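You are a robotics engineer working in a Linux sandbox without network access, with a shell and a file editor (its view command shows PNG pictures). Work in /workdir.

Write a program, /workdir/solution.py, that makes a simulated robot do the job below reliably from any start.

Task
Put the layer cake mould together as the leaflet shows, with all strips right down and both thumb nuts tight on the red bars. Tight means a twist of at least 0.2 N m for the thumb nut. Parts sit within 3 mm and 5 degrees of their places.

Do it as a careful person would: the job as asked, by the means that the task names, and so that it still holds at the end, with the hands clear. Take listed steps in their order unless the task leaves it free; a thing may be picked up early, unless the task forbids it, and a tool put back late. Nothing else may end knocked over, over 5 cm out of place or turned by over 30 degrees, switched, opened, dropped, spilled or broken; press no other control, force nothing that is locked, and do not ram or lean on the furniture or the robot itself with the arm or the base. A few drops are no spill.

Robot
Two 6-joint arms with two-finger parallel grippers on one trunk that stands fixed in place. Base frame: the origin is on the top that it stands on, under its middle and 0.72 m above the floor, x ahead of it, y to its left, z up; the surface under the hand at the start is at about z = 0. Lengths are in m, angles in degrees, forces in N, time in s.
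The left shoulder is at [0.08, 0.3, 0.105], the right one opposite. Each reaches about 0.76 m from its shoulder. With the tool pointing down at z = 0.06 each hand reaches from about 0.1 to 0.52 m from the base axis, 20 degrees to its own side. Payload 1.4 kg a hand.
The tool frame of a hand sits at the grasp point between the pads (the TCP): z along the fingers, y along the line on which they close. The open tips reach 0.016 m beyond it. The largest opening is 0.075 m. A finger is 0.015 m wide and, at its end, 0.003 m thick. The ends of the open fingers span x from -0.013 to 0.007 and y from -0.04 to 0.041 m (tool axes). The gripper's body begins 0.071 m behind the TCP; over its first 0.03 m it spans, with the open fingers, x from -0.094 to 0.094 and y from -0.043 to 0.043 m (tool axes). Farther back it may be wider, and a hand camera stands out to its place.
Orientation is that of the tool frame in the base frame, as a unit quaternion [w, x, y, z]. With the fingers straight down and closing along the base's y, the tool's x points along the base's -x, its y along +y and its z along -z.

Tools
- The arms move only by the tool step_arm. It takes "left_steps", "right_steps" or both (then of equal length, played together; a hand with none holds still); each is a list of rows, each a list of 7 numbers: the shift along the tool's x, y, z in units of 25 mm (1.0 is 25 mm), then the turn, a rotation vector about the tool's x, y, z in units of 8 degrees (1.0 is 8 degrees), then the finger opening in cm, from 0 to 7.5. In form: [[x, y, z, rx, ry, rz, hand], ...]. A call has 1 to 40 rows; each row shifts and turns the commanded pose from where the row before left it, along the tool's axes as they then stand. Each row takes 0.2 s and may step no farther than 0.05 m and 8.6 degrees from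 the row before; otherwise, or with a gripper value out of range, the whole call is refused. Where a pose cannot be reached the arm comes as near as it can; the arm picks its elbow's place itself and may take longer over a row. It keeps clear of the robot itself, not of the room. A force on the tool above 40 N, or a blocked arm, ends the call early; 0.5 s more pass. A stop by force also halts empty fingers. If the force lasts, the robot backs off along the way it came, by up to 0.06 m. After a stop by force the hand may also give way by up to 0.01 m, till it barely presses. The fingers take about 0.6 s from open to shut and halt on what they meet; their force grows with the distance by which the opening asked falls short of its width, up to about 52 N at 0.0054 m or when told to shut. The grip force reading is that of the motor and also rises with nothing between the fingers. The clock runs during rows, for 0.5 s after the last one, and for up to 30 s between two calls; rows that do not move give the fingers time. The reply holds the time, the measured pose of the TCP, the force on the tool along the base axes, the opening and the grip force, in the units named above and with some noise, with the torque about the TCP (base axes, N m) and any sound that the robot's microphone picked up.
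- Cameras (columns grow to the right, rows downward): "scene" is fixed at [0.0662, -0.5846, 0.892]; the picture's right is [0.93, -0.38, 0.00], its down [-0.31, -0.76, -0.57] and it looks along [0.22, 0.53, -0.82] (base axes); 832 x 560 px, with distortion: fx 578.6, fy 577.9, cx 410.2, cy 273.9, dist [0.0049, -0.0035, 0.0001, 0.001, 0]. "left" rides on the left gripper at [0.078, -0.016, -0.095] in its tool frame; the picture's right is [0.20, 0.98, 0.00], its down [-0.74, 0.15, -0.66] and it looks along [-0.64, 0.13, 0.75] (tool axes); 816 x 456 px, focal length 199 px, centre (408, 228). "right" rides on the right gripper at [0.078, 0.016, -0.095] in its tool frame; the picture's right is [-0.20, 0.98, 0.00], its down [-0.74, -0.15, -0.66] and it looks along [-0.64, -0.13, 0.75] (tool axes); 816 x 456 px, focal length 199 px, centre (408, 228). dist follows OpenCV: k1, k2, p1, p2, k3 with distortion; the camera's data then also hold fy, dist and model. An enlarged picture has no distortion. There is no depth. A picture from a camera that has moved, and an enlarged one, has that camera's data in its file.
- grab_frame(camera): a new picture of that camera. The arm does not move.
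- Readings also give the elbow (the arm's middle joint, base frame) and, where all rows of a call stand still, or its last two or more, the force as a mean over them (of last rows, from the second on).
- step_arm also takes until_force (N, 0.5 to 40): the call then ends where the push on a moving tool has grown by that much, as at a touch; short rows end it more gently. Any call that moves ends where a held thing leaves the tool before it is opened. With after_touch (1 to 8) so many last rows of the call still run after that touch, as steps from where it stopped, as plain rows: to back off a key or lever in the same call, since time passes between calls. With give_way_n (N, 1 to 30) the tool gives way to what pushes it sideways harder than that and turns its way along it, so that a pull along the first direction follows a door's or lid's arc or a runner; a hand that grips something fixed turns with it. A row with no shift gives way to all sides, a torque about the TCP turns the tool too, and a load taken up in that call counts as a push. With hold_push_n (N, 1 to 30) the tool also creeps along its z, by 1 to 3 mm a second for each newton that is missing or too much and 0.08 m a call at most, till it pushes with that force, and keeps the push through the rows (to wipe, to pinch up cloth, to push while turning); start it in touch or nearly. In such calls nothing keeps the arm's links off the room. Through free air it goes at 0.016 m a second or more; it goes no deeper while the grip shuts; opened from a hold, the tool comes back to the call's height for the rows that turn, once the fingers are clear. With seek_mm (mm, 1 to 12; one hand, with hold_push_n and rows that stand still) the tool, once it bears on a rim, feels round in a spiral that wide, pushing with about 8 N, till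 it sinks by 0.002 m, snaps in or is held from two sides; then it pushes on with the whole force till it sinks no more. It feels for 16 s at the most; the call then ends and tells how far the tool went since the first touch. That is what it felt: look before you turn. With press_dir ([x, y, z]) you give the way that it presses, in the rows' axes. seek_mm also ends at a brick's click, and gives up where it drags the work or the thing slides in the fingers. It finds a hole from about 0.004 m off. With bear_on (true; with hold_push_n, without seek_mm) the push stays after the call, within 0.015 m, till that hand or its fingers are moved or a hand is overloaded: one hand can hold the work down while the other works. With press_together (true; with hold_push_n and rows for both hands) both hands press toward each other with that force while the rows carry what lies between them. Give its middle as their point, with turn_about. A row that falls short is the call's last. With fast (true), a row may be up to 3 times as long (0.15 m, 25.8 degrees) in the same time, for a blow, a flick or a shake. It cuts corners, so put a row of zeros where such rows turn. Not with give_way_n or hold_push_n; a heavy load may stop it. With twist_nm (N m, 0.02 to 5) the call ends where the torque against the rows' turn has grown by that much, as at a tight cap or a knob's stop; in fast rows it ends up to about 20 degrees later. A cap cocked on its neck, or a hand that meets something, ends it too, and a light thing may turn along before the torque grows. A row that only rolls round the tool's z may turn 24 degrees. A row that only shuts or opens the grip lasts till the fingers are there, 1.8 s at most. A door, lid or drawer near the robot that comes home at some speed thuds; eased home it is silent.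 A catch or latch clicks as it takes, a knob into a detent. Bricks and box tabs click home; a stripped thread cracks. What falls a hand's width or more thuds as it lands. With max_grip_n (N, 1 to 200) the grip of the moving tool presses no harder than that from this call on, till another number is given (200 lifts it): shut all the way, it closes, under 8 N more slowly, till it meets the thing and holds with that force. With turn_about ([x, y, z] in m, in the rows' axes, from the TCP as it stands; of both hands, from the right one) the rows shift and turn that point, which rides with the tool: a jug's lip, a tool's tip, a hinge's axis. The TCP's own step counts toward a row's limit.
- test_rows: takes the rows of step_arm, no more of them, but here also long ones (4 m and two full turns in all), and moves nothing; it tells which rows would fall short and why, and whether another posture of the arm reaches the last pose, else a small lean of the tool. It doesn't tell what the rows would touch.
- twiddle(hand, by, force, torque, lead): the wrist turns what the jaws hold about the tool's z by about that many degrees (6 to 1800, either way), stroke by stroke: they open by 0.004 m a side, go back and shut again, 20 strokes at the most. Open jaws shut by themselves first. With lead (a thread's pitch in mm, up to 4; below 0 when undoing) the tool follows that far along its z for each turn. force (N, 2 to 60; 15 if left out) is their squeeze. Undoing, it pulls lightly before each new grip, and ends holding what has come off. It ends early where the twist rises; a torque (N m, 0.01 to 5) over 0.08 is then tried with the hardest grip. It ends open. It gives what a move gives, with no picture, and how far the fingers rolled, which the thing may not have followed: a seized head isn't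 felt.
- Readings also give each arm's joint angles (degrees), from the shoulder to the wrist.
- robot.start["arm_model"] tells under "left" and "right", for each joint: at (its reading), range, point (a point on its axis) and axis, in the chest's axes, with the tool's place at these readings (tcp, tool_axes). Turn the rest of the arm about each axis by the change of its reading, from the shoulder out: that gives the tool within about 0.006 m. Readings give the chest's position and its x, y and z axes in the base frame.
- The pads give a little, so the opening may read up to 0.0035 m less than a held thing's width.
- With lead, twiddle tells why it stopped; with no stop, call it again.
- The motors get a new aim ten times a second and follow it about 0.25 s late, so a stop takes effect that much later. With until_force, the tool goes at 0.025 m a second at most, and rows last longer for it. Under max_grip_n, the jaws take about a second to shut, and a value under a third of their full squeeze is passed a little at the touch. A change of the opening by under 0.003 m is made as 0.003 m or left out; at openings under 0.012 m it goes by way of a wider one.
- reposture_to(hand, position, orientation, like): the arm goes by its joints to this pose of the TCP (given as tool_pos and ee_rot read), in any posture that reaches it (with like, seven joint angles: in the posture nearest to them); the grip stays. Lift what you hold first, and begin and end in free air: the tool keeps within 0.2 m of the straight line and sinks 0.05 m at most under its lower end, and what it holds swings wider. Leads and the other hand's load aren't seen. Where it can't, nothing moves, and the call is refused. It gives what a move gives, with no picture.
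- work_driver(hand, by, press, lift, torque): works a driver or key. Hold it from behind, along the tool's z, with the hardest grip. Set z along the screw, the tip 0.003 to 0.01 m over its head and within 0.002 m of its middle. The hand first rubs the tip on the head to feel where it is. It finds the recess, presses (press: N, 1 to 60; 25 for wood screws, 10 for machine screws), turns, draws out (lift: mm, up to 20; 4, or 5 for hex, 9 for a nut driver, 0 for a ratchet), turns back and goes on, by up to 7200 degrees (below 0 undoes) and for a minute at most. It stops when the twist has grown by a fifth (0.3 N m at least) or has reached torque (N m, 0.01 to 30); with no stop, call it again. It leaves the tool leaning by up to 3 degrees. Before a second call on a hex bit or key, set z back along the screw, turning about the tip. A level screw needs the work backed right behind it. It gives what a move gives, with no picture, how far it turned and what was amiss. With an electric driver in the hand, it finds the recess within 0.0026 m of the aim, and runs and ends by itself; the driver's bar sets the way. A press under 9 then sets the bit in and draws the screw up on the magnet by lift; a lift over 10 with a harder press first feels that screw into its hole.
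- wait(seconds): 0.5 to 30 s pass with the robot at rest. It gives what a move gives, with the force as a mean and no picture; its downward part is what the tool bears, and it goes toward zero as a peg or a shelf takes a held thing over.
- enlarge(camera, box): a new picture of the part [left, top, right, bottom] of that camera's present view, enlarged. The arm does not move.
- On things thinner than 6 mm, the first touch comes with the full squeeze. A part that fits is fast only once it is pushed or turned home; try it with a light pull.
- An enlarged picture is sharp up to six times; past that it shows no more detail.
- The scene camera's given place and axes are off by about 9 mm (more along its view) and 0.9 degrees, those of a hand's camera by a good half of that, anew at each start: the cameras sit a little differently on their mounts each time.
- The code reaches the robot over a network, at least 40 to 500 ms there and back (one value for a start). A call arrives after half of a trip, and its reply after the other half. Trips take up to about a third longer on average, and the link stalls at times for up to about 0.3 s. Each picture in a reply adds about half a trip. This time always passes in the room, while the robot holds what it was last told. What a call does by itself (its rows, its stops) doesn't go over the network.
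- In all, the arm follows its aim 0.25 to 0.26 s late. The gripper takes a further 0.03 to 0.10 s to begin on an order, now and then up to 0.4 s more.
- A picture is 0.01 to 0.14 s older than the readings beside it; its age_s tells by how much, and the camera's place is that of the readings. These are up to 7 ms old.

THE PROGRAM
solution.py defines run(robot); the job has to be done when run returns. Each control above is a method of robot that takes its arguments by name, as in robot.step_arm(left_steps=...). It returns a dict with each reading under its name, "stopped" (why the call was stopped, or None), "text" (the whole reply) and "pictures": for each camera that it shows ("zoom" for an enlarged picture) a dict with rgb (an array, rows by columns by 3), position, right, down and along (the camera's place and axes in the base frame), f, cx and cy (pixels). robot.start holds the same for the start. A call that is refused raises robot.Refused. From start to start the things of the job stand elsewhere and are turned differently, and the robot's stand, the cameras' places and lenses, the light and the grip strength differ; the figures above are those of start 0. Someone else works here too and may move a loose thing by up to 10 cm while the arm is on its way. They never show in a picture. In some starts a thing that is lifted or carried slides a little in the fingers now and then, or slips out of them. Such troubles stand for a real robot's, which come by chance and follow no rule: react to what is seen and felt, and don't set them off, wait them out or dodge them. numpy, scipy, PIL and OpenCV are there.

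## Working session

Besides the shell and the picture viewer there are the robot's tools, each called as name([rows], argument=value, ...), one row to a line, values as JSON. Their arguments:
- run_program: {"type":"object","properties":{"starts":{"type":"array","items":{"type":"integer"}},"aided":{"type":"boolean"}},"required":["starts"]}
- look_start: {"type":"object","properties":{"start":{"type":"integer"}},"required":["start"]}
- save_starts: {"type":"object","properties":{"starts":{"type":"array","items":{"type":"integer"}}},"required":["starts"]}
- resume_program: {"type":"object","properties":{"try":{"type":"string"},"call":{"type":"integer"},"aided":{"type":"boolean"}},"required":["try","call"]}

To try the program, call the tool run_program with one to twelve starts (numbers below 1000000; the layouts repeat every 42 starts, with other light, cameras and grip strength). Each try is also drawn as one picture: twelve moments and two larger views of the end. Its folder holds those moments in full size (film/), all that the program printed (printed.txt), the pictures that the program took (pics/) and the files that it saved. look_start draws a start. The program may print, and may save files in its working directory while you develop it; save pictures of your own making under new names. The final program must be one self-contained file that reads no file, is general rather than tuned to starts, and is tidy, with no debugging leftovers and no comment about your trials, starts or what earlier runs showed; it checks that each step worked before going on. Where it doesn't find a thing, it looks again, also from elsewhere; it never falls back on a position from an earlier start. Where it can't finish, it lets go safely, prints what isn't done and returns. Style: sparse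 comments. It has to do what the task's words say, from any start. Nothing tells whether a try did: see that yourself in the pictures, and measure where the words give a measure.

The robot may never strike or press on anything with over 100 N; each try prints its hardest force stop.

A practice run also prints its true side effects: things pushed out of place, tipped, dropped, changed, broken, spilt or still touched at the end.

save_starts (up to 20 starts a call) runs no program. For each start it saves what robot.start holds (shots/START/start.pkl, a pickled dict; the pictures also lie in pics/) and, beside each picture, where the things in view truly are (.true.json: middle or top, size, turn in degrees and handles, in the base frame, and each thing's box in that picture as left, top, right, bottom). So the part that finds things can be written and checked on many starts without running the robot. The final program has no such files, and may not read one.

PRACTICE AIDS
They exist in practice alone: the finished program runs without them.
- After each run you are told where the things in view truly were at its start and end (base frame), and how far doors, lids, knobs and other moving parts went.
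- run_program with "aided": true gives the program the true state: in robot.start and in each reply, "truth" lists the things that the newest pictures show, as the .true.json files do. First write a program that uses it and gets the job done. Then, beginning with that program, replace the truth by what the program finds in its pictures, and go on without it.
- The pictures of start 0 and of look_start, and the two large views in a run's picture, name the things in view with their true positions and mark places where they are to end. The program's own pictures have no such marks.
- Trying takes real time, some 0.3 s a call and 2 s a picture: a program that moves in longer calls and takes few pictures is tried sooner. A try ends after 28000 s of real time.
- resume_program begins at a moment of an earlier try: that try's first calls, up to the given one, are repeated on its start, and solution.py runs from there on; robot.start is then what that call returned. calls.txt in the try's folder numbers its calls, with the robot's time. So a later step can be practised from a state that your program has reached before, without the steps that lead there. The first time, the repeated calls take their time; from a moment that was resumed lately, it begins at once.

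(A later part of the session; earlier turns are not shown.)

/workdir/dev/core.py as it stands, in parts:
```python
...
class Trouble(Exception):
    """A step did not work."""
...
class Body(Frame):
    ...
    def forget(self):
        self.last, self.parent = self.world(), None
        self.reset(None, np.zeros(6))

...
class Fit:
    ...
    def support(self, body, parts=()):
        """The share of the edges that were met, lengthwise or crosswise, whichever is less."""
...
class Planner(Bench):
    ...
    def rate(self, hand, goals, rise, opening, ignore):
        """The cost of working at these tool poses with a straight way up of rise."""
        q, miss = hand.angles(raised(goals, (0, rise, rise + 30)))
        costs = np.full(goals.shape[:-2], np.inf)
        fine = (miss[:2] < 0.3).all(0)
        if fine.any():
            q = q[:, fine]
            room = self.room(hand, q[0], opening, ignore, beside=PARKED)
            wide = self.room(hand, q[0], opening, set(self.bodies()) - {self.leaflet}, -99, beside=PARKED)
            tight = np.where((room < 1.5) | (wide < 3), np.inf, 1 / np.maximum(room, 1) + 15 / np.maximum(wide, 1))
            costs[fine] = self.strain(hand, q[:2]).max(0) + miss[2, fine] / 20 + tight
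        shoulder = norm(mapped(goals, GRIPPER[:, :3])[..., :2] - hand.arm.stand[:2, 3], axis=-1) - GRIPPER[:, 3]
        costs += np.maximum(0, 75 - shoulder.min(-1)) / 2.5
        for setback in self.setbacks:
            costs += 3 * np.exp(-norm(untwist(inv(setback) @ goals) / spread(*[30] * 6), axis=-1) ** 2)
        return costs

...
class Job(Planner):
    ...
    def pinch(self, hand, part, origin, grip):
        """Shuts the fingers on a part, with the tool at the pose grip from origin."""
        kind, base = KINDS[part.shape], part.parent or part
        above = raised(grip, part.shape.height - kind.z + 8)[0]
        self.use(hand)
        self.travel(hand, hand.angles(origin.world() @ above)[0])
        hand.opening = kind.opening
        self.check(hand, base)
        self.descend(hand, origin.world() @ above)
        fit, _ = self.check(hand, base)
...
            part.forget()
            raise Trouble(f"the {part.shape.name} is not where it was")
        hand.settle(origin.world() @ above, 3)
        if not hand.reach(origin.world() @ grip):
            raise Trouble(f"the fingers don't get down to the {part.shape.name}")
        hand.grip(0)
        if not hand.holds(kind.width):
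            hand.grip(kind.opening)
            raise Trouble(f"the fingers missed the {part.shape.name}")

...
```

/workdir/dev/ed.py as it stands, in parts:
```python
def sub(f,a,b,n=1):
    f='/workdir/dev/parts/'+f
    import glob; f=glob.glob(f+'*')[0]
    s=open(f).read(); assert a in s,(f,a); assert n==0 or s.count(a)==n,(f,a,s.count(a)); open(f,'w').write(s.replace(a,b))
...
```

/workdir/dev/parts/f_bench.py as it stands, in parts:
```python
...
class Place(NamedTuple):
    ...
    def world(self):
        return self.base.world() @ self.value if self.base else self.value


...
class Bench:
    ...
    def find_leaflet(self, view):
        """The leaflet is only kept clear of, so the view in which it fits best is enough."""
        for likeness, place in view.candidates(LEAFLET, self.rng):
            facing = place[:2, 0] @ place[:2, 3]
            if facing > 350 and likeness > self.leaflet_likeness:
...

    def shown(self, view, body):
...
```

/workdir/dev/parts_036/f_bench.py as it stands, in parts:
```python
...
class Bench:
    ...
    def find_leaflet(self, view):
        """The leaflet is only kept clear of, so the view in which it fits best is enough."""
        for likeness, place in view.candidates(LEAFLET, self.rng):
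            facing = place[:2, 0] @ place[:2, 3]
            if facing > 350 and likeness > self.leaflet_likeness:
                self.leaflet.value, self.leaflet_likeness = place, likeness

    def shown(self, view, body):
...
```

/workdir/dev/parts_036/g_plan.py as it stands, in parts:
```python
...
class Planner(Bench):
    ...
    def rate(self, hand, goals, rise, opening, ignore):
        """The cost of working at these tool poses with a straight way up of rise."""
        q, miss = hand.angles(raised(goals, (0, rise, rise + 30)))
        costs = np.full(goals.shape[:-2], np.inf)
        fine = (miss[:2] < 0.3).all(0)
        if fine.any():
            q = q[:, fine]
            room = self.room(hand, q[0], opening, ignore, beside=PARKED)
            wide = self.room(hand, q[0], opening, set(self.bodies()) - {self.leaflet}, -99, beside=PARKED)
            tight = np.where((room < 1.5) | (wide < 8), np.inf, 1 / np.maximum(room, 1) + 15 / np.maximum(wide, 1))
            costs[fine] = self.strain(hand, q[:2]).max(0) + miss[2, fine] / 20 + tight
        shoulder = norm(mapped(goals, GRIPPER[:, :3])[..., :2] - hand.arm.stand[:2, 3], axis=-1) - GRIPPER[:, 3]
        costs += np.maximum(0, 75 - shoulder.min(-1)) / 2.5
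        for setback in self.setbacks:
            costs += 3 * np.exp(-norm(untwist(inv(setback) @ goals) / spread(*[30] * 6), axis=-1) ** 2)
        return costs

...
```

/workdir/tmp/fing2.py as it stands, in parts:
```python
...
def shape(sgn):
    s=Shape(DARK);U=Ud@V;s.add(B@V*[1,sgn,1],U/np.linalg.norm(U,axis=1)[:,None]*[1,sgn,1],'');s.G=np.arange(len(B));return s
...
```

```bash
cd /workdir/dev; cat parts/h_job.py; cat harness.py; cat ed.py; cat build.sh sum.sh
```

```text
# The job

SLIDE = spread(0.7, 0.05, 0.7, 0.15, 0.7, 0.05)   # of a part in the fingers
CREEP = spread(0.4, 0.4, 0, 0, 0, 0.15)           # of a thing on the table
SLIP = spread(5, 0.1, 5, 0.3, 9, 0.1)             # the same, when it slides in earnest
SWIVEL = spread(0, 0, 0, 0, 0, 1.5)               # of a bar on its stud
PITCH, TWIST = 1.25, 0.38                         # the studs' thread; N m to tighten to


class Job(Planner):
    def __init__(self, robot):
        super().__init__(robot)
        self.done = {}

    def look(self, camera, box=None):
        return self.hide_fingers(self.view(camera, box))

    def travel(self, hand, goal):
        """Takes the hand over everything to above the goal posture."""
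        up, across = self.route(hand, goal)
        if abs(up[-1] - up[0]).max() > DEG:
            hand.follow(up, 25 if up[0, 2] > 55 * DEG else 8)
        for q in across:
            hand.swing(q)
        hand.follow(across[-1:])

    def descend(self, hand, goal):
        """Comes down from above to the goal pose."""
        q, miss = hand.angles(goal, hand.arm.q, slack=2 * DEG)
        if miss > 2:
            raise Trouble(f"the {hand.side} arm can't reach")
        if norm(hand.miss(self.column(hand, q, hand.tool.world()[2, 3])[-1])[:3]) > 20:
            self.travel(hand, q)
        hand.follow(self.column(hand, q, hand.tool.world()[2, 3])[::-1], 10)

    def park(self, hand):
        if abs(hand.arm.q - PARKED).max() > 5 * DEG:
            self.travel(hand, PARKED)

    def use(self, hand):
        self.active, self.watcher = hand, None
        self.park(self.other(hand))

    def tour(self, hand, points, count):
        """Views of these points from as many different postures."""
        self.use(hand)
        used = []
        for _ in range(count):
            seen, eyes = self.sight(hand, points, PARKED)
            worth = seen - norm(eyes - points.mean(0), axis=1) / 1500
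            for posture in used:
                worth -= 0.4 * np.exp(-(norm(LOOKOUTS - posture, axis=1) / (50 * DEG)) ** 2)
            used.append(self.lookout(hand, worth, PARKED))
            self.travel(hand, used[-1])
            if not hand.calibrated and hand.gap > 70:
                hand.calibrated = self.fit_fingers(hand)
            yield self.look(hand.camera)

    def watch(self, hand, goal, base):
        """Sends the other hand to look on from the side, for one camera tells depth badly."""
        other, tool = self.other(hand), hand.poses(goal)
        part = mapped(tool @ hand.held.value, hand.held.shape.points[::10])
        seen, eyes = self.sight(other, part, goal)
        ground = self.sight(other, mapped(base.world(), base.shape.patches[0][0][::3]), goal)[0]
        rays = part.mean(0) - eyes
        distances = norm(rays, axis=1)
        worth = seen * (1 + 0.7 * abs(rays @ tool[:3, 1]) / distances) + ground - distances / 700
        with suppress(Trouble):
            self.travel(other, self.lookout(other, worth, goal))
            self.watcher = other if self.confirm(self.look(other.camera), base) else None

    def look_down(self):
        for hand in self.hands:
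            self.park(hand)
        self.overview = self.look(self.scene)
        self.scan(self.overview)

    def survey(self):
        self.look_down()
        for hand in self.hands:
            hand.calibrated = self.fit_fingers(hand)
            place = self.plate.world() if self.plate.known() else self.plate.last
            for view in self.tour(hand, mapped(place, PLATE.patches[0][0]), 4):
                self.scan(view)

    def find(self, body):
        """Looks for a thing from above, then with the hands where it was, then all over the table."""
        if not body.known():
            self.look_down()
        areas = [body.last[:3, 3] + circle(100, 0, 12), *(circle(150, 0, 12) + (400, y, 0) for y in (300, -300, 0))]
        for points in areas:
            for hand in sorted(self.hands, key=lambda hand: norm(hand.arm.stand[:3, 3] - points.mean(0))):
                if not body.known():
                    for view in self.tour(hand, points, 2):
                        self.scan(view)
        if not body.known():
            raise Trouble(f"the {body.shape.name} is not to be found")

    def check(self, hand, base):
        """Looks at the base, which must be where it is thought to be, and at what is held."""
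        views, fit, part = [self.look(hand.camera)], None, hand.held
        if part and not hand.holds(KINDS[part.shape].width):
            raise Trouble(f"the {part.shape.name} has slipped out")
        if base:
            base.loosen(CREEP)
            fit = self.confirm(views[0], base)
            if not fit:
                base.loosen(ON_TABLE * (0.5, 0.5, 0, 0, 0, 0.5))
                hand.arm.loosen(np.full(12, 0.3 * DEG))
                fit = self.confirm(views[0], base)
            if not fit:
                base.forget()
                self.search(views[0], base)
                raise Trouble(f"the {base.shape.name} is not where it was")
        if self.watcher:
            points = np.vstack([mapped(body.world(), body.shape.points) for body in (base, part) if body])
            view = self.look(self.watcher.camera, self.watcher.camera.box_around(points))
            views += [view] if self.confirm(view, base) else []
        if part and not self.track(views, part, SLIDE, SLIP):
            raise Trouble(f"the {part.shape.name} can't be made out in the fingers")
        return fit, views

    def pinch(self, hand, part, origin, grip):
        """Shuts the fingers on a part, with the tool at the pose grip from origin."""
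        kind, base = KINDS[part.shape], part.parent or part
        above = raised(grip, part.shape.height - kind.z + 8)[0]
        self.use(hand)
        self.travel(hand, hand.angles(origin.world() @ above)[0])
        hand.opening = kind.opening
        self.check(hand, base)
        self.descend(hand, origin.world() @ above)
        fit, _ = self.check(hand, base)
        if fit.support(part) < 0.4:
            raise Trouble(f"the {part.shape.name} is not where it was")
        hand.settle(origin.world() @ above, 3)
        if not hand.reach(origin.world() @ grip):
            raise Trouble(f"the fingers don't get down to the {part.shape.name}")
        hand.grip(0)
        if not hand.holds(kind.width):
            hand.grip(kind.opening)
            raise Trouble(f"the fingers missed the {part.shape.name}")

    def pick(self, hand, part, grip):
        self.pinch(hand, part, part, grip)
        part.attach(hand.tool)
        hand.held, part.handled = part, True
        part.loosen(spread(0.5, 1, 0.5, 2, 0.5, 1.5))
        rows = [1, 3, 5]
        self.belief.measure((adjoint(part.value) @ part.jacobian_from(hand.tool))[rows],
                            -untwist(part.value @ grip)[rows], (0.2, 0.7 * DEG, 0.3 * DEG))
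        hand.rise(KINDS[part.shape].rise)

    def aim(self, hand, place, height):
        """The tool's pose that holds its part so high over the place."""
        return raised(place.world(), height)[0] @ inv(hand.held.value)

    def offset(self, part, place):
        """How the part lies against the place, in the place's axes, whichever way round it is."""
        offsets = untwist(inv(place.world()) @ part.world() @ KINDS[part.shape].turns)
        return offsets[abs(offsets[:, 5]).argmin()]

    def seated(self, part, place):
        """A groove is too shallow to tell by height alone, so a long strip must lie true in it."""
        x, y, z, roll, pitch, yaw = self.offset(part, place)
        if part.shape is LONG and place.base is self.plate and (abs(x) > 2 or abs(y) + 100 * abs(yaw) > 1.5):
            return False
        level = part.shape is NUT or np.hypot(roll, pitch) < 5 * DEG
        return level and np.hypot(x, y) < 6 and z < rest(part, place) + 3

    def line_up(self, hand, place, hover):
        for _ in range(2):
            hand.settle(self.aim(hand, place, hover), 1)
            self.check(hand, place.base)
            if norm(self.offset(hand.held, place)[:2]) < 1.5:
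                break

    def lower(self, hand, place):
        """Lowers the part by stages until it sinks no more or is pushed aside, and pushes it home."""
        height, floor = self.offset(hand.held, place)[2], rest(hand.held, place)
        for _ in range(8):
            down = height < floor + 3
            goal = height - 8 if down else max(height - 14, floor - 2)
            hand.follow(hand.straight(self.aim(hand, place, goal)), 2.5, free=False)
            before, (x, y, height) = height, self.offset(hand.held, place)[:3]
            self.note("lowered", hand, hand.held, place)
            if height > before - (3 if down else 1.5) or np.hypot(x, y) > 3:
                break

    def put(self, hand, place):
        part, grip = hand.held, hand.held.value
        kind = KINDS[part.shape]
        hover = kind.hover if place.base else kind.rise
        self.use(hand)
        goal = hand.angles(self.aim(hand, place, hover))[0]
        self.travel(hand, goal)
        if place.base:
            self.watch(hand, goal, place.base)
        self.check(hand, place.base)
        shift = np.zeros(2)
        for attempt in range(6):
            slide = untwist(inv(grip) @ part.value)
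            if norm(slide[:3]) > 4 or norm(slide[3:]) > 5 * DEG:
                raise Trouble(f"the {part.shape.name} has slid in the fingers")
            trial = Place(place.base, place.value @ upright(*shift))
            if attempt == 0:
                self.descend(hand, self.aim(hand, place, hover))
            if place.base:
                self.line_up(hand, trial, hover)
            self.lower(hand, trial)
            self.check(hand, place.base)
            self.note("seen", hand, part, place)
            if not place.base or self.seated(part, place):
                return self.release(hand, place)
            miss = self.offset(part, place)[:2]
            shift = np.clip(shift - 0.5 * miss + 0.8 * (attempt > 0) * circle(1, 0, 3)[attempt % 3, :2], -1.8, 1.8)
            hand.follow(hand.straight(self.aim(hand, place, hover + 1)), 6)
        raise Trouble(f"the {part.shape.name} does not go in")

    def release(self, hand, place):
        part = hand.held
        kind = KINDS[part.shape]
        hand.relax()
        hand.grip(kind.opening)
        part.attach(place.base)
        hand.held = None
        part.loosen(SETTLING)
        resting = self.offset(part, place) - (0, 0, rest(part, place), 0, 0, 0)
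        axes = (inv(part.world()) @ place.world())[:3, :3]
        self.belief.measure(np.kron(np.eye(2), axes.T) @ part.jacobian_from(place.base), -resting,
                            kind.play if place.base else ON_TABLE)
        hand.rise(part.shape.height - kind.z + 8)
        if not place.base:
            self.check(hand, part)
        elif not self.track(self.check(hand, place.base)[1], part, 0 * SETTLING, 3 * SETTLING, 0.4):
            part.forget()
            raise Trouble(f"the {part.shape.name} did not stay")
        self.note("released", hand, part, place)

    def note(self, *arguments):
        pass

    def install(self, part, place):
        """Moves a part until it sits in its place."""
        for _ in range(4):
            for body in (self.plate, part.parent if isinstance(part.parent, Body) else part):
                self.find(body)
            if part.parent is self.plate and self.seated(part, place):
                return
            move = self.plan(part, place)
            if not move.hand.held:
                self.pick(move.hand, part, move.grip)
            self.put(move.hand, move.place)
        raise Trouble(f"the {part.shape.name} does not stay in its place")

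    def recover(self):
        """Takes stock after a step that went wrong."""
        if self.active:
            self.setbacks.append(self.active.tool.world())
        for hand in self.hands:
            hand.relax()
            if hand.held and not hand.holds(KINDS[hand.held.shape].width):
                hand.held.forget()
                hand.held = None
            if not hand.held and hand.opening == 0:
                hand.grip(hand.gap + 15)

    def persist(self, step, *arguments):
        """Tries a step again and again."""
        for _ in range(6):
            try:
                return step(*arguments)
            except (Trouble, self.robot.Refused) as trouble:
                print("Once more:", trouble)
                self.recover()
        return step(*arguments)

    def askew(self, bar):
        return abs(self.offset(bar, self.done[bar])[5]) > 3 * DEG

    def straighten(self, bar):
        """Turns a bar back by shutting the fingers on it as it ought to lie."""
        kind, place = KINDS[BAR], self.done[bar]
        grips = np.concatenate(kind.turns[:, None] @ grip_pose(kind.z, *grid((-45, 45), range(-30, 31, 10)).T))
        move = cheapest(Move(cost, hand, grip) for hand in self.hands for grip, cost in
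                        zip(grips, self.rate(hand, place.world() @ grips, 20, kind.opening, [bar, self.plate])))
        if move.cost == np.inf:
            raise Trouble("no hand can straighten the clamp bar")
        self.pinch(move.hand, bar, place, move.grip)
        move.hand.grip(kind.opening)
        move.hand.rise(17)
        if not self.track(self.check(move.hand, self.plate)[1], bar, SWIVEL * 3, SWIVEL * 3):
            raise Trouble("the clamp bar can't be made out")

    def screw(self, nut, place):
        """Turns a nut down stroke by stroke until the twist twice stops the hand."""
        self.find(self.plate)
        bar = self.occupant(BAR, place)
        if self.askew(bar):
            self.straighten(bar)
        hand, grips = self.stroke(nut, place)
        feed = np.linspace(0, PITCH * (len(grips) - 1) / 36, len(grips))

        def path(lift=0):
            height = np.clip(self.offset(nut, place)[2], 0, 8)
            return hand.angles(upright(z=np.maximum(height - feed, 0) + lift) @ place.world() @ grips)[0]

        self.use(hand)
        hand.opening = KINDS[NUT].opening
        self.travel(hand, path()[len(grips) // 2])
        self.check(hand, self.plate)
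        self.descend(hand, hand.poses(path(5)[len(grips) // 2]))
        stops = 0
        for _ in range(int(10 / feed[-1]) + 4):
            back = path(5)
            hand.follow([*back[norm(back - hand.arm.q, axis=1).argmin()::-1], path()[0]], turn=15)
            nut.loosen(spread(0.1, 0.1, 1, 0.2, 0.2, 0))
            bar.loosen(SWIVEL)
            self.check(hand, self.plate)
            self.note("stroke", hand, nut, place)
            self.note("bar", hand, bar, self.done[bar])
            if self.askew(bar) and self.offset(nut, place)[2] > 1:
                raise Trouble("the clamp bar has turned")
            forth = path()
            hand.settle(hand.poses(forth[0]), 2.5)
            hand.grip(0)
            gripped = hand.holds(KINDS[NUT].width)
            stopped = gripped and hand.follow(forth, turn=3 if stops else 7.5, free=False, twist_nm=TWIST)
            if stopped:
                hand.relax()
            hand.grip(KINDS[NUT].opening)
            stops = stops + 1 if stopped and "torque" in stopped else 0
            if stops > 1 and self.offset(nut, place)[2] < 1.5:
                return hand.rise(12)
        raise Trouble("a thumb nut does not get tight")

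    def next_part(self, parts, places):
        """The part and the place to do next: the hardest that can be done, while there is most room."""
        for body in (self.plate, *(part.parent or part for part in parts)):
            self.find(body)
        costs = np.array([[self.transfer(part, part.world(), place).cost for place in places] for part in parts])
        rows, columns = linear_sum_assignment(np.minimum(costs, 20))
        for row, column in sorted(zip(rows, columns), key=lambda pair: -costs[pair]):
            with suppress(Trouble):
                self.plan(parts[row], places[column])
                return parts.pop(row), places.pop(column)
        raise Trouble(f"no hand can bring a {parts[0].shape.name} to its place")

    def assemble(self):
        self.persist(self.survey)
        for parts in map(list, (self.longs, self.crosses, self.bars, self.nuts)):
            places = list(self.places[parts[0].shape])
            while parts:
                part, place = self.persist(self.next_part, parts, places)
                self.persist(self.install, part, place)
                if part.shape is NUT:
                    self.persist(self.screw, part, place)
                self.done[part] = place
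        self.persist(self.inspect)

    def inspect(self):
        """Looks the mould over from several sides; only parts that sit true stay counted as done."""
        self.find(self.plate)
        for part in self.done:
            part.loosen(SETTLING + SWIVEL * (part.shape is BAR))
        points = mapped(self.plate.world(), border(100, 80, 50))
        fits = [self.confirm(view, self.plate) for hand in self.hands for view in self.tour(hand, points, 2)]
        if not any(fits):
            self.plate.forget()
            raise Trouble("the mould can't be made out")
        for part, place in list(self.done.items()):
            offset, support = self.offset(part, place), max(fit.support(part) for fit in fits if fit)
            self.note("inspected %.2f" % support, self.active, part, place)
            if support < 0.4 or norm(offset[:3]) > 3 or norm(offset[3:5 if part.shape is NUT else 6]) > 5 * DEG:
                del self.done[part]

    def let_go(self, hand):
        """Sets down what the hand holds: on a stand, on the table or else right where it is."""
        part = hand.held
        for places in (self.stands(part), self.clearings(part)):
            with suppress(Trouble, self.robot.Refused):
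                move = cheapest(self.transfer(part, None, place) for place in places)
                if hand.held and move.cost < np.inf:
                    self.put(hand, move.place)
        if hand.held:
            with suppress(Trouble, self.robot.Refused):
                hand.follow(hand.straight(raised(hand.tool.world(), -part.world()[2, 3])[0]), 5, free=False, until_force=12)
            hand.grip(KINDS[part.shape].opening)
            hand.held = None

    def finish(self):
        """Gets the hands clear and tells what is not done."""
        for hand in sorted(self.hands, key=lambda hand: hand is not self.active):
            with suppress(Trouble, self.robot.Refused):
                if hand.held:
                    self.let_go(hand)
                self.park(hand)
        for parts in (self.longs, self.crosses, self.bars, self.nuts):
            missing = len(set(parts) - set(self.done))
            if missing:
                print(f"Not done: {missing} of the {len(parts)} {parts[0].shape.name}s.")


def run(robot):
    job = Job(robot)
    try:
        job.assemble()
    except (Trouble, robot.Refused) as trouble:
        print("Giving up:", trouble)
    finally:
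        job.finish()
"""development wrapper: logs, overlays, snapshots"""
import sys,time,pickle,os,traceback,glob,builtins
sys.path.insert(0,'/workdir/dev')
import numpy as np,cv2,core
from core import *
np.set_printoptions(precision=2,suppress=True,linewidth=200)
NAMES={'base plate':'mould base plate','long strip':'long mould strip','cross strip':'cross mould strip'}
U=np.repeat([1,DEG],3)
class Tap:
    def __init__(s,robot):
        s.r=robot;s.start=robot.start;s.Refused=robot.Refused;s.n=0;s.truth=robot.start.get('truth');s.clock=0;s.pics=0;s.last=None;s.seen={}
        s.watch(s.truth)
    def watch(s,truth):
        for t in truth or ():
            if 'mould strip' in t['name']: continue
            c=np.array(t['centre'])*1e3;old=s.seen.setdefault(t['name'],[])
            if not any(norm(c-o)<3 for o in old):
                if c[2]<15 or t['name'] not in('thumb nut','clamp bar'):
                    if len(old)>=(2 if t['name'] in('thumb nut','clamp bar') else 1): log('TRUTH moved',t['name'],c,t['yaw'],t['tilt'],'was',old[-1] if len(old)==1 else old)
                    old.append(c)
    def __getattr__(s,name):
        f=getattr(s.r,name)
        def call(**k):
            try: r=f(**k)
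            except s.Refused as e: log('REFUSED',name,e);raise
            s.n+=1;s.clock=r.get('clock',s.clock);s.last=r
            if r.get('pictures'): s.pics+=1
            if r.get('truth') and r.get('pictures'): s.truth=r['truth'];s.watch(s.truth)
            extra=[l for l in r['text'].split('\n') if l.strip() and not l.startswith(('clock','left_','right_','chest','left joints allow','right joints allow','stopped'))]
            if name not in('grab_frame','enlarge') and (extra or r['stopped']): log('TEXT',name,r['stopped'],extra)
            return r
        return call
tap=None;out=None;job=None
def log(*a): print(f'[{tap.n:4d} {tap.clock:6.1f}]',*a,file=out,flush=True)
def overlay(view,outlines,tag):
    im=cv2.resize(view.image.astype(np.uint8)[:,:,::-1],None,fx=1.5,fy=1.5,interpolation=cv2.INTER_CUBIC)
    for o in outlines:
        if not o.body.known() or o.view is not view: continue
        uv=view.pixels(mapped(o.body.seen_from(view.camera),o.points))
        for p,k in zip(uv,o.weights): cv2.circle(im,tuple(np.clip(np.rint(((p+.5)*1.5-.5)*4),-1e5,1e5).astype(int).tolist()),3,(0,255,255) if k>.4 else (255,0,255),-1,cv2.LINE_AA,2)
    cs,_=cv2.findContours(view.hidden,cv2.RETR_LIST,cv2.CHAIN_APPROX_SIMPLE);cv2.drawContours(im,[(c*1.5).astype(np.int32) for c in cs],-1,(255,128,0),1)
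    cv2.imwrite(f'o{tap.n:04d}_{tag}.jpg',im,[1,80])
def truth_of(body):
    if not tap.truth: return None
    c=mapped(body.world(),np.array([[0,0,body.shape.boxes[:,1,2].max()/2]]))[0]
    ts=[t for t in tap.truth if t['name']==NAMES.get(body.shape.name,body.shape.name)]
    return min(ts,key=lambda t:norm(np.array(t['centre'])*1e3-c)) if ts else None
def patch():
    fe=core.fit_edges
    def fit_edges(view,bodies,solids,blur):
        r=fe(view,bodies,solids,blur);fit_edges.last=(view,r,blur);fit_edges.n+=1;return r
    fit_edges.n=0
    core.fit_edges=fit_edges
    cf=Bench.confirm
    def confirm(self,view,body,*a,**k):
        W=body.value;b=self.blur(view,body);ok=cf(self,view,body,*a,**k);_,r,blur=fit_edges.last
        log('  confirm' if ok else '  CONFIRM-NOT',view.camera.name,body.shape.name,'blur %.1f'%b,'sup %.2f chi %.0f'%(r.support(body,self.parts_on(body)),r.surprise),'moved',untwist(inv(W)@body.value)/U,' '.join('%s%.2f/%d'%(o.body.shape.name[0],r.support(o.body),len(o.points)) for o in r.outlines))
        if not ok or not isinstance(body.parent,Frame): overlay(view,r.outlines,body.shape.name.replace(' ','')[:9])
        return ok
    Bench.confirm=confirm
    def wrap(cls,name,after=None,before=None):
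        f=getattr(cls,name)
        def g(self,*a,**k):
            if before: before(self,*a,**k)
            r=f(self,*a,**k)
            if after: after(self,r,*a,**k)
            return r
        setattr(cls,name,g)
    wrap(Bench,'fit_fingers',lambda j,ok,h:log('fingers',h.side,ok,untwist(h.camera.value@inv(h.camera.nominal))/U))
    tr=Bench.track
    def track(self,views,part,*a):
        W=part.value;n0=fit_edges.n;ok=tr(self,views,part,*a);wide=fit_edges.n-n0>1
        sv=self.belief.save();r=fe(views,[part],self.bodies(),0.8)
        log(('  TRACK-WIDE' if wide else '  track')+('' if ok else ' NOT'),part.shape.name,'moved',untwist(inv(W)@part.value)/U,' '.join('%.2f/%d'%(Fit([o],0).support(part),len(o.points)) for o in r.outlines))
        for i,v in enumerate(views): overlay(v,r.outlines,'track%d'%i)
        self.belief.restore(sv);return ok
    Bench.track=track
    wrap(Hand,'swing',lambda h,r,q:log('  swing',h.side,q/DEG,'miss',(q-h.arm.q)/DEG,'sag',h.sag/DEG))
    wrap(Hand,'follow',lambda h,r,p,*a,**k:log('  follow',h.side,'miss',(p[-1]-h.arm.q)/DEG,untwist(inv(h.poses(p[-1]))@h.tool.world())/U,'F',h.force,'gap %.1f'%h.gap))
    wrap(Hand,'settle',lambda h,r,g,*a,**k:log('  settle',h.side,h.miss(h.straight(g)[-1])/U))
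    wrap(Hand,'grip',lambda h,r,o,*a,**k:log('  grip',h.side,o,'gap %.1f'%h.gap,tap.last.get(h.side+'_grip_force')))
    wrap(Job,'plan',lambda j,r,p,*a,**k:log('plan',p.shape.name,'%.2f'%r.cost,r.hand.side,'lean %.0f'%(np.arcsin(np.hypot(*r.grip[:2,2]))/DEG),r.grip[:3,3],'to',r.place.base and r.place.base.shape.name,r.place.value[:3,3]))
    wrap(Job,'stroke',lambda j,r,*a:log('plan stroke',r[0].side,len(r[1]),'lean %.0f'%(np.arcsin(np.hypot(*r[1][0,:2,2]))/DEG)))
    wrap(Job,'survey',lambda j,r:report(j))
    for n in('install','screw','recover'): wrap(Job,n,None,lambda j,*a,n=n:snapshot(j,n,a))
    vw=Bench.view
    def view(self,camera,box=None,picture=None):
        r=vw(self,camera,box,picture)
        for h in self.hands:
            if h.camera is camera and picture is None:
                p=next(iter(tap.last['pictures'].values()))
                e=untwist(inv(h.arm.as_read(h.arm.q)[0])@camera_pose(p)@inv(camera.nominal))/U
                if box is None and norm(e[3:])>.5: log('LATE',e)
        return r
    Bench.view=view
    def note(self,tag,hand,part,place):
        t=truth_of(part) if tag!='lowered' else None
        log(tag,part.shape.name,'off',self.offset(part,place)/U,'F',hand.force,'gap %.1f'%hand.gap,*(('truth',t['centre'],t['yaw'],t['tilt'],t['foot_top_z']) if t else ()))
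    Job.note=note
    wrap(Job,'watch',lambda j,r,*a:j.watcher or log('NO WATCHER'))
    def pr(*a): log('PRINT',*a)
    core.print=pr
class SP(pickle.Pickler):
    def persistent_id(s,o):
        if isinstance(o,Tap): return 'tap'
        if isinstance(o,Shape) and o.name!='finger': return o.name
class SU(pickle.Unpickler):
    def persistent_load(s,n):
        return tap if n=='tap' else next(v for v in vars(core).values() if isinstance(v,Shape) and v.name==n)
def snapshot(job,tag='',args=()):
    job.snap=args
    with open(f'state{tap.n:04d}.pkl','wb') as f: SP(f).dump(job)
    log('SNAPSHOT',tag)
def load(path): return SU(open(path,'rb')).load()
def report(job):
    for b in job.loose:
        if b.known():
            W=b.world();t=truth_of(b);log('at',b.shape.name,W[:3,3],'yaw %.1f'%(np.arctan2(W[1,0],W[0,0])/DEG),'truth',t and (t['centre'],t['yaw']))
        else: log('UNKNOWN',b.shape.name)
    for h in job.hands: log(h.side,'offsets',h.arm.value/DEG,'base',untwist(inv(h.arm.stand)@h.arm.parent.value)/U,'mount',untwist(h.camera.value@inv(h.camera.nominal))/U)
def start(robot,body,n=0):
    global tap,out
    out=open('log.txt','w');tap=type('T',(),dict(n=0,clock=0));tap=Tap(robot);tap.n=n;patch();t0=time.time()
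    try: body(tap)
    except Exception: log('EXCEPTION',traceback.format_exc());print(traceback.format_exc().split('\n')[-2][:100])
    print('calls',tap.n,'pics',tap.pics,'clock',tap.clock,'real %.0f cpu %.0f'%(time.time()-t0,time.process_time()))
def sub(f,a,b,n=1):
    f='/workdir/dev/parts/'+f
    import glob; f=glob.glob(f+'*')[0]
    s=open(f).read(); assert a in s,(f,a); assert n==0 or s.count(a)==n,(f,a,s.count(a)); open(f,'w').write(s.replace(a,b))
def between(f,a,b,new):
    import glob; f=glob.glob('/workdir/dev/parts/'+f+'*')[0]
    s=open(f).read(); i=s.index(a); j=s.index(b,i) if b else len(s); open(f,'w').write(s[:i]+new+s[j:])
#!/bin/sh
cd /workdir/dev; cat parts/*.py > core.py
#!/bin/sh
# usage: sum.sh NNN  -> unusual events of each run
for d in /workdir/runs/$1_start*; do echo "== $d $(tail -1 $d/printed.txt)"; grep -E "PRINT|TEXT|LATE|WATCHER|TRUTH|UNKNOWN|EXC|REFUSED|Error|Trouble" $d/log.txt | grep -v "torque grew" | cut -c1-${2:-170} | head -${3:-14}; done
```

```bash
cd /workdir/dev; cp -r parts parts_036; cat > /tmp/e.py <<'EOF'
from ed import *
sub('f','''                self.leaflet.value, self.leaflet_likeness = place, likeness
''','''                self.leaflet.parent, self.leaflet_likeness = self.scene, likeness
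                self.leaflet.value = inv(self.scene.world()) @ place
''')
sub('g','(room < 1.5) | (wide < 8)','(room < 1.5) | (wide < 3)')
sub('h','''        if fit.support(part) < 0.4:
            raise Trouble(f"the {part.shape.name} is not where it was")
''','''        if fit.support(part) < 0.3:
            part.forget()
            raise Trouble(f"the {part.shape.name} is not where it was")
''')
EOF
PYTHONPATH=/workdir/dev python /tmp/e.py; ./build.sh; grep -l "left the tool" /workdir/runs/*/log.txt; cat /workdir/solution.py; ls /workdir/runs | tail -30; ls /workdir/tmp
```

```text
/workdir/runs/023_start8/log.txt
/workdir/runs/035_start18/log.txt
/workdir/runs/035_start24/log.txt
/workdir/runs/036_start19/log.txt
/workdir/runs/036_start25/log.txt
import sys; sys.path.insert(0,'/workdir/dev')
import harness as H
import core
def run(robot): H.start(robot,core.run)
033_start17
033_start18
033_start5
033_start7
034_start1
034_start14
035_start14
035_start17
035_start18
035_start19
035_start21
035_start22
035_start23
035_start24
035_start25
035_start26
035_start5
035_start7
036_start14
036_start19
036_start25
036_start27
036_start28
036_start29
036_start30
036_start31
036_start32
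036_start33
036_start35
036_start36
006_start2_fit.pkl
006_start8_fit.pkl
a.png
c1.py
col.py
d1.py
f.py
fing.py
fing2.py
k.py
k2.py
l1.py
m.jpg
m.png
m0.png
m1.png
m2.png
m3.png
meas.py
p1.py
p2.py
p2a.txt
p2b.txt
p3.py
pa.txt
pb.txt
q1.py
q2.py
s1.py
s2.py
s3.py
s4.py
s5.py
s6.py
st.py
t1.py
t2.py
t3.py
```

```bash
cd /workdir/runs/036_start25; grep -n -E "PRINT|TEXT|TRUTH|plan|SNAP" log.txt | cut -c1-220 | head -40; ls | head -80; sed -n 70,100p calls.txt | cut -c1-200
```

```text
70:[  39   57.9] plan long strip 2.30 left lean 20 [31.98 -0.   43.39] to base plate [  0.  -67.5   9. ]
71:[  39   57.9] SNAPSHOT install
72:[  39   57.9] plan long strip 2.30 left lean 20 [31.98 -0.   43.39] to base plate [  0.  -67.5   9. ]
118:[  75  127.2] plan long strip 0.87 left lean 5 [-17.63   0.    43.91] to base plate [  0.  -22.5   9. ]
119:[  75  127.2] SNAPSHOT install
120:[  75  127.2] plan long strip 0.87 left lean 5 [-17.63   0.    43.91] to base plate [  0.  -22.5   9. ]
133:[  87  150.1] TEXT step_arm stopped in row 5 (left hand): the held thing left the tool; the commanded pose is now the measured one []
134:[  87  150.1] PRINT Once more: stopped in row 5 (left hand): the held thing left the tool; the commanded pose is now the measured one
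135:[  87  150.1] SNAPSHOT recover
137:[  90  153.6] SNAPSHOT install
256:[ 151  244.5] PRINT Once more: the long strip is not to be found
257:[ 151  244.5] SNAPSHOT recover
258:[ 153  248.6] SNAPSHOT install
377:[ 214  341.6] PRINT Once more: the long strip is not to be found
378:[ 214  341.6] SNAPSHOT recover
379:[ 216  345.6] SNAPSHOT install
466:[ 263  414.9] plan long strip 0.85 left lean 5 [-17.63   0.    43.91] to base plate [  0.  -22.5   9. ]
472:[ 268  422.6] PRINT Once more: the long strip is not where it was
473:[ 268  422.6] SNAPSHOT recover
474:[ 270  425.5] SNAPSHOT install
475:[ 270  425.5] plan long strip 1.59 left lean 10 [13.25 -0.   43.72] to base plate [  0.  -22.5   9. ]
482:[ 276  432.5] PRINT Once more: the long strip is not where it was
483:[ 276  432.5] SNAPSHOT recover
484:[ 278  435.4] SNAPSHOT install
485:[ 278  435.4] plan long strip 2.92 left lean 5 [-29.63   0.    43.91] to base plate [  0.  -22.5   9. ]
492:[ 284  442.5] PRINT Once more: the long strip is not where it was
493:[ 284  442.5] SNAPSHOT recover
494:[ 286  445.4] SNAPSHOT install
495:[ 286  445.4] plan long strip 3.57 left lean 10 [25.25 -0.   43.72] to base plate [  0.  -22.5   9. ]
502:[ 292  452.1] PRINT Giving up: the long strip is not where it was
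506:[ 295  457.1] PRINT Not done: 3 of the 4 long strips.
507:[ 295  457.1] PRINT Not done: 3 of the 3 cross strips.
508:[ 295  457.1] PRINT Not done: 2 of the 2 clamp bars.
509:[ 295  457.1] PRINT Not done: 2 of the 2 thumb nuts.
calls.txt
film
film.png
log.txt
o0007_baseplate.jpg
o0007_longstrip.jpg
o0007_thumbnut.jpg
o0014_baseplate.jpg
o0014_clampbar.jpg
o0014_crossstri.jpg
o0014_thumbnut.jpg
o0017_baseplate.jpg
o0017_clampbar.jpg
o0017_thumbnut.jpg
o0020_baseplate.jpg
o0020_crossstri.jpg
o0023_baseplate.jpg
o0023_thumbnut.jpg
o0030_baseplate.jpg
o0030_longstrip.jpg
o0030_thumbnut.jpg
o0033_baseplate.jpg
o0033_clampbar.jpg
o0033_crossstri.jpg
o0033_thumbnut.jpg
o0036_baseplate.jpg
o0039_baseplate.jpg
o0039_clampbar.jpg
o0039_crossstri.jpg
o0044_longstrip.jpg
o0046_longstrip.jpg
o0055_baseplate.jpg
o0056_baseplate.jpg
o0057_baseplate.jpg
o0057_track0.jpg
o0057_track1.jpg
o0061_baseplate.jpg
o0062_baseplate.jpg
o0062_track0.jpg
o0062_track1.jpg
o0065_baseplate.jpg
o0066_baseplate.jpg
o0066_track0.jpg
o0066_track1.jpg
o0069_baseplate.jpg
o0070_baseplate.jpg
o0070_track0.jpg
o0070_track1.jpg
o0074_baseplate.jpg
o0075_baseplate.jpg
o0075_track0.jpg
o0075_track1.jpg
o0081_longstrip.jpg
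o0083_longstrip.jpg
o0093_baseplate.jpg
o0093_clampbar.jpg
o0093_longstrip.jpg
o0093_thumbnut.jpg
o0096_baseplate.jpg
o0096_clampbar.jpg
o0096_longstrip.jpg
o0096_thumbnut.jpg
o0099_longstrip.jpg
o0099_thumbnut.jpg
o0104_longstrip.jpg
o0104_thumbnut.jpg
o0107_baseplate.jpg
o0107_clampbar.jpg
o0107_crossstri.jpg
o0107_longstrip.jpg
o0107_thumbnut.jpg
o0112_baseplate.jpg
o0112_thumbnut.jpg
o0115_baseplate.jpg
o0115_clampbar.jpg
o0115_thumbnut.jpg
o0120_baseplate.jpg
o0120_clampbar.jpg
o0120_longstrip.jpg
o0120_thumbnut.jpg
70 122.4 s enlarge
71 124.0 s step_arm
72 125.3 s step_arm
73 127.2 s step_arm
74 127.5 s grab_frame
75 128.0 s enlarge
76 132.8 s reposture_to
77 134.0 s step_arm
78 135.6 s step_arm
79 137.5 s reposture_to
80 138.7 s step_arm
81 138.9 s grab_frame
82 141.3 s step_arm
83 141.5 s grab_frame
84 143.8 s step_arm
85 145.4 s step_arm
86 147.3 s step_arm
87 150.1 s step_arm
88 151.2 s step_arm
89 152.5 s step_arm
90 153.6 s step_arm
91 155.0 s reposture_to
92 156.1 s step_arm
93 156.3 s grab_frame
94 159.8 s reposture_to
95 161.1 s step_arm
96 161.3 s grab_frame
97 165.2 s reposture_to
98 166.3 s step_arm
99 166.5 s grab_frame
100 169.3 s reposture_to
```

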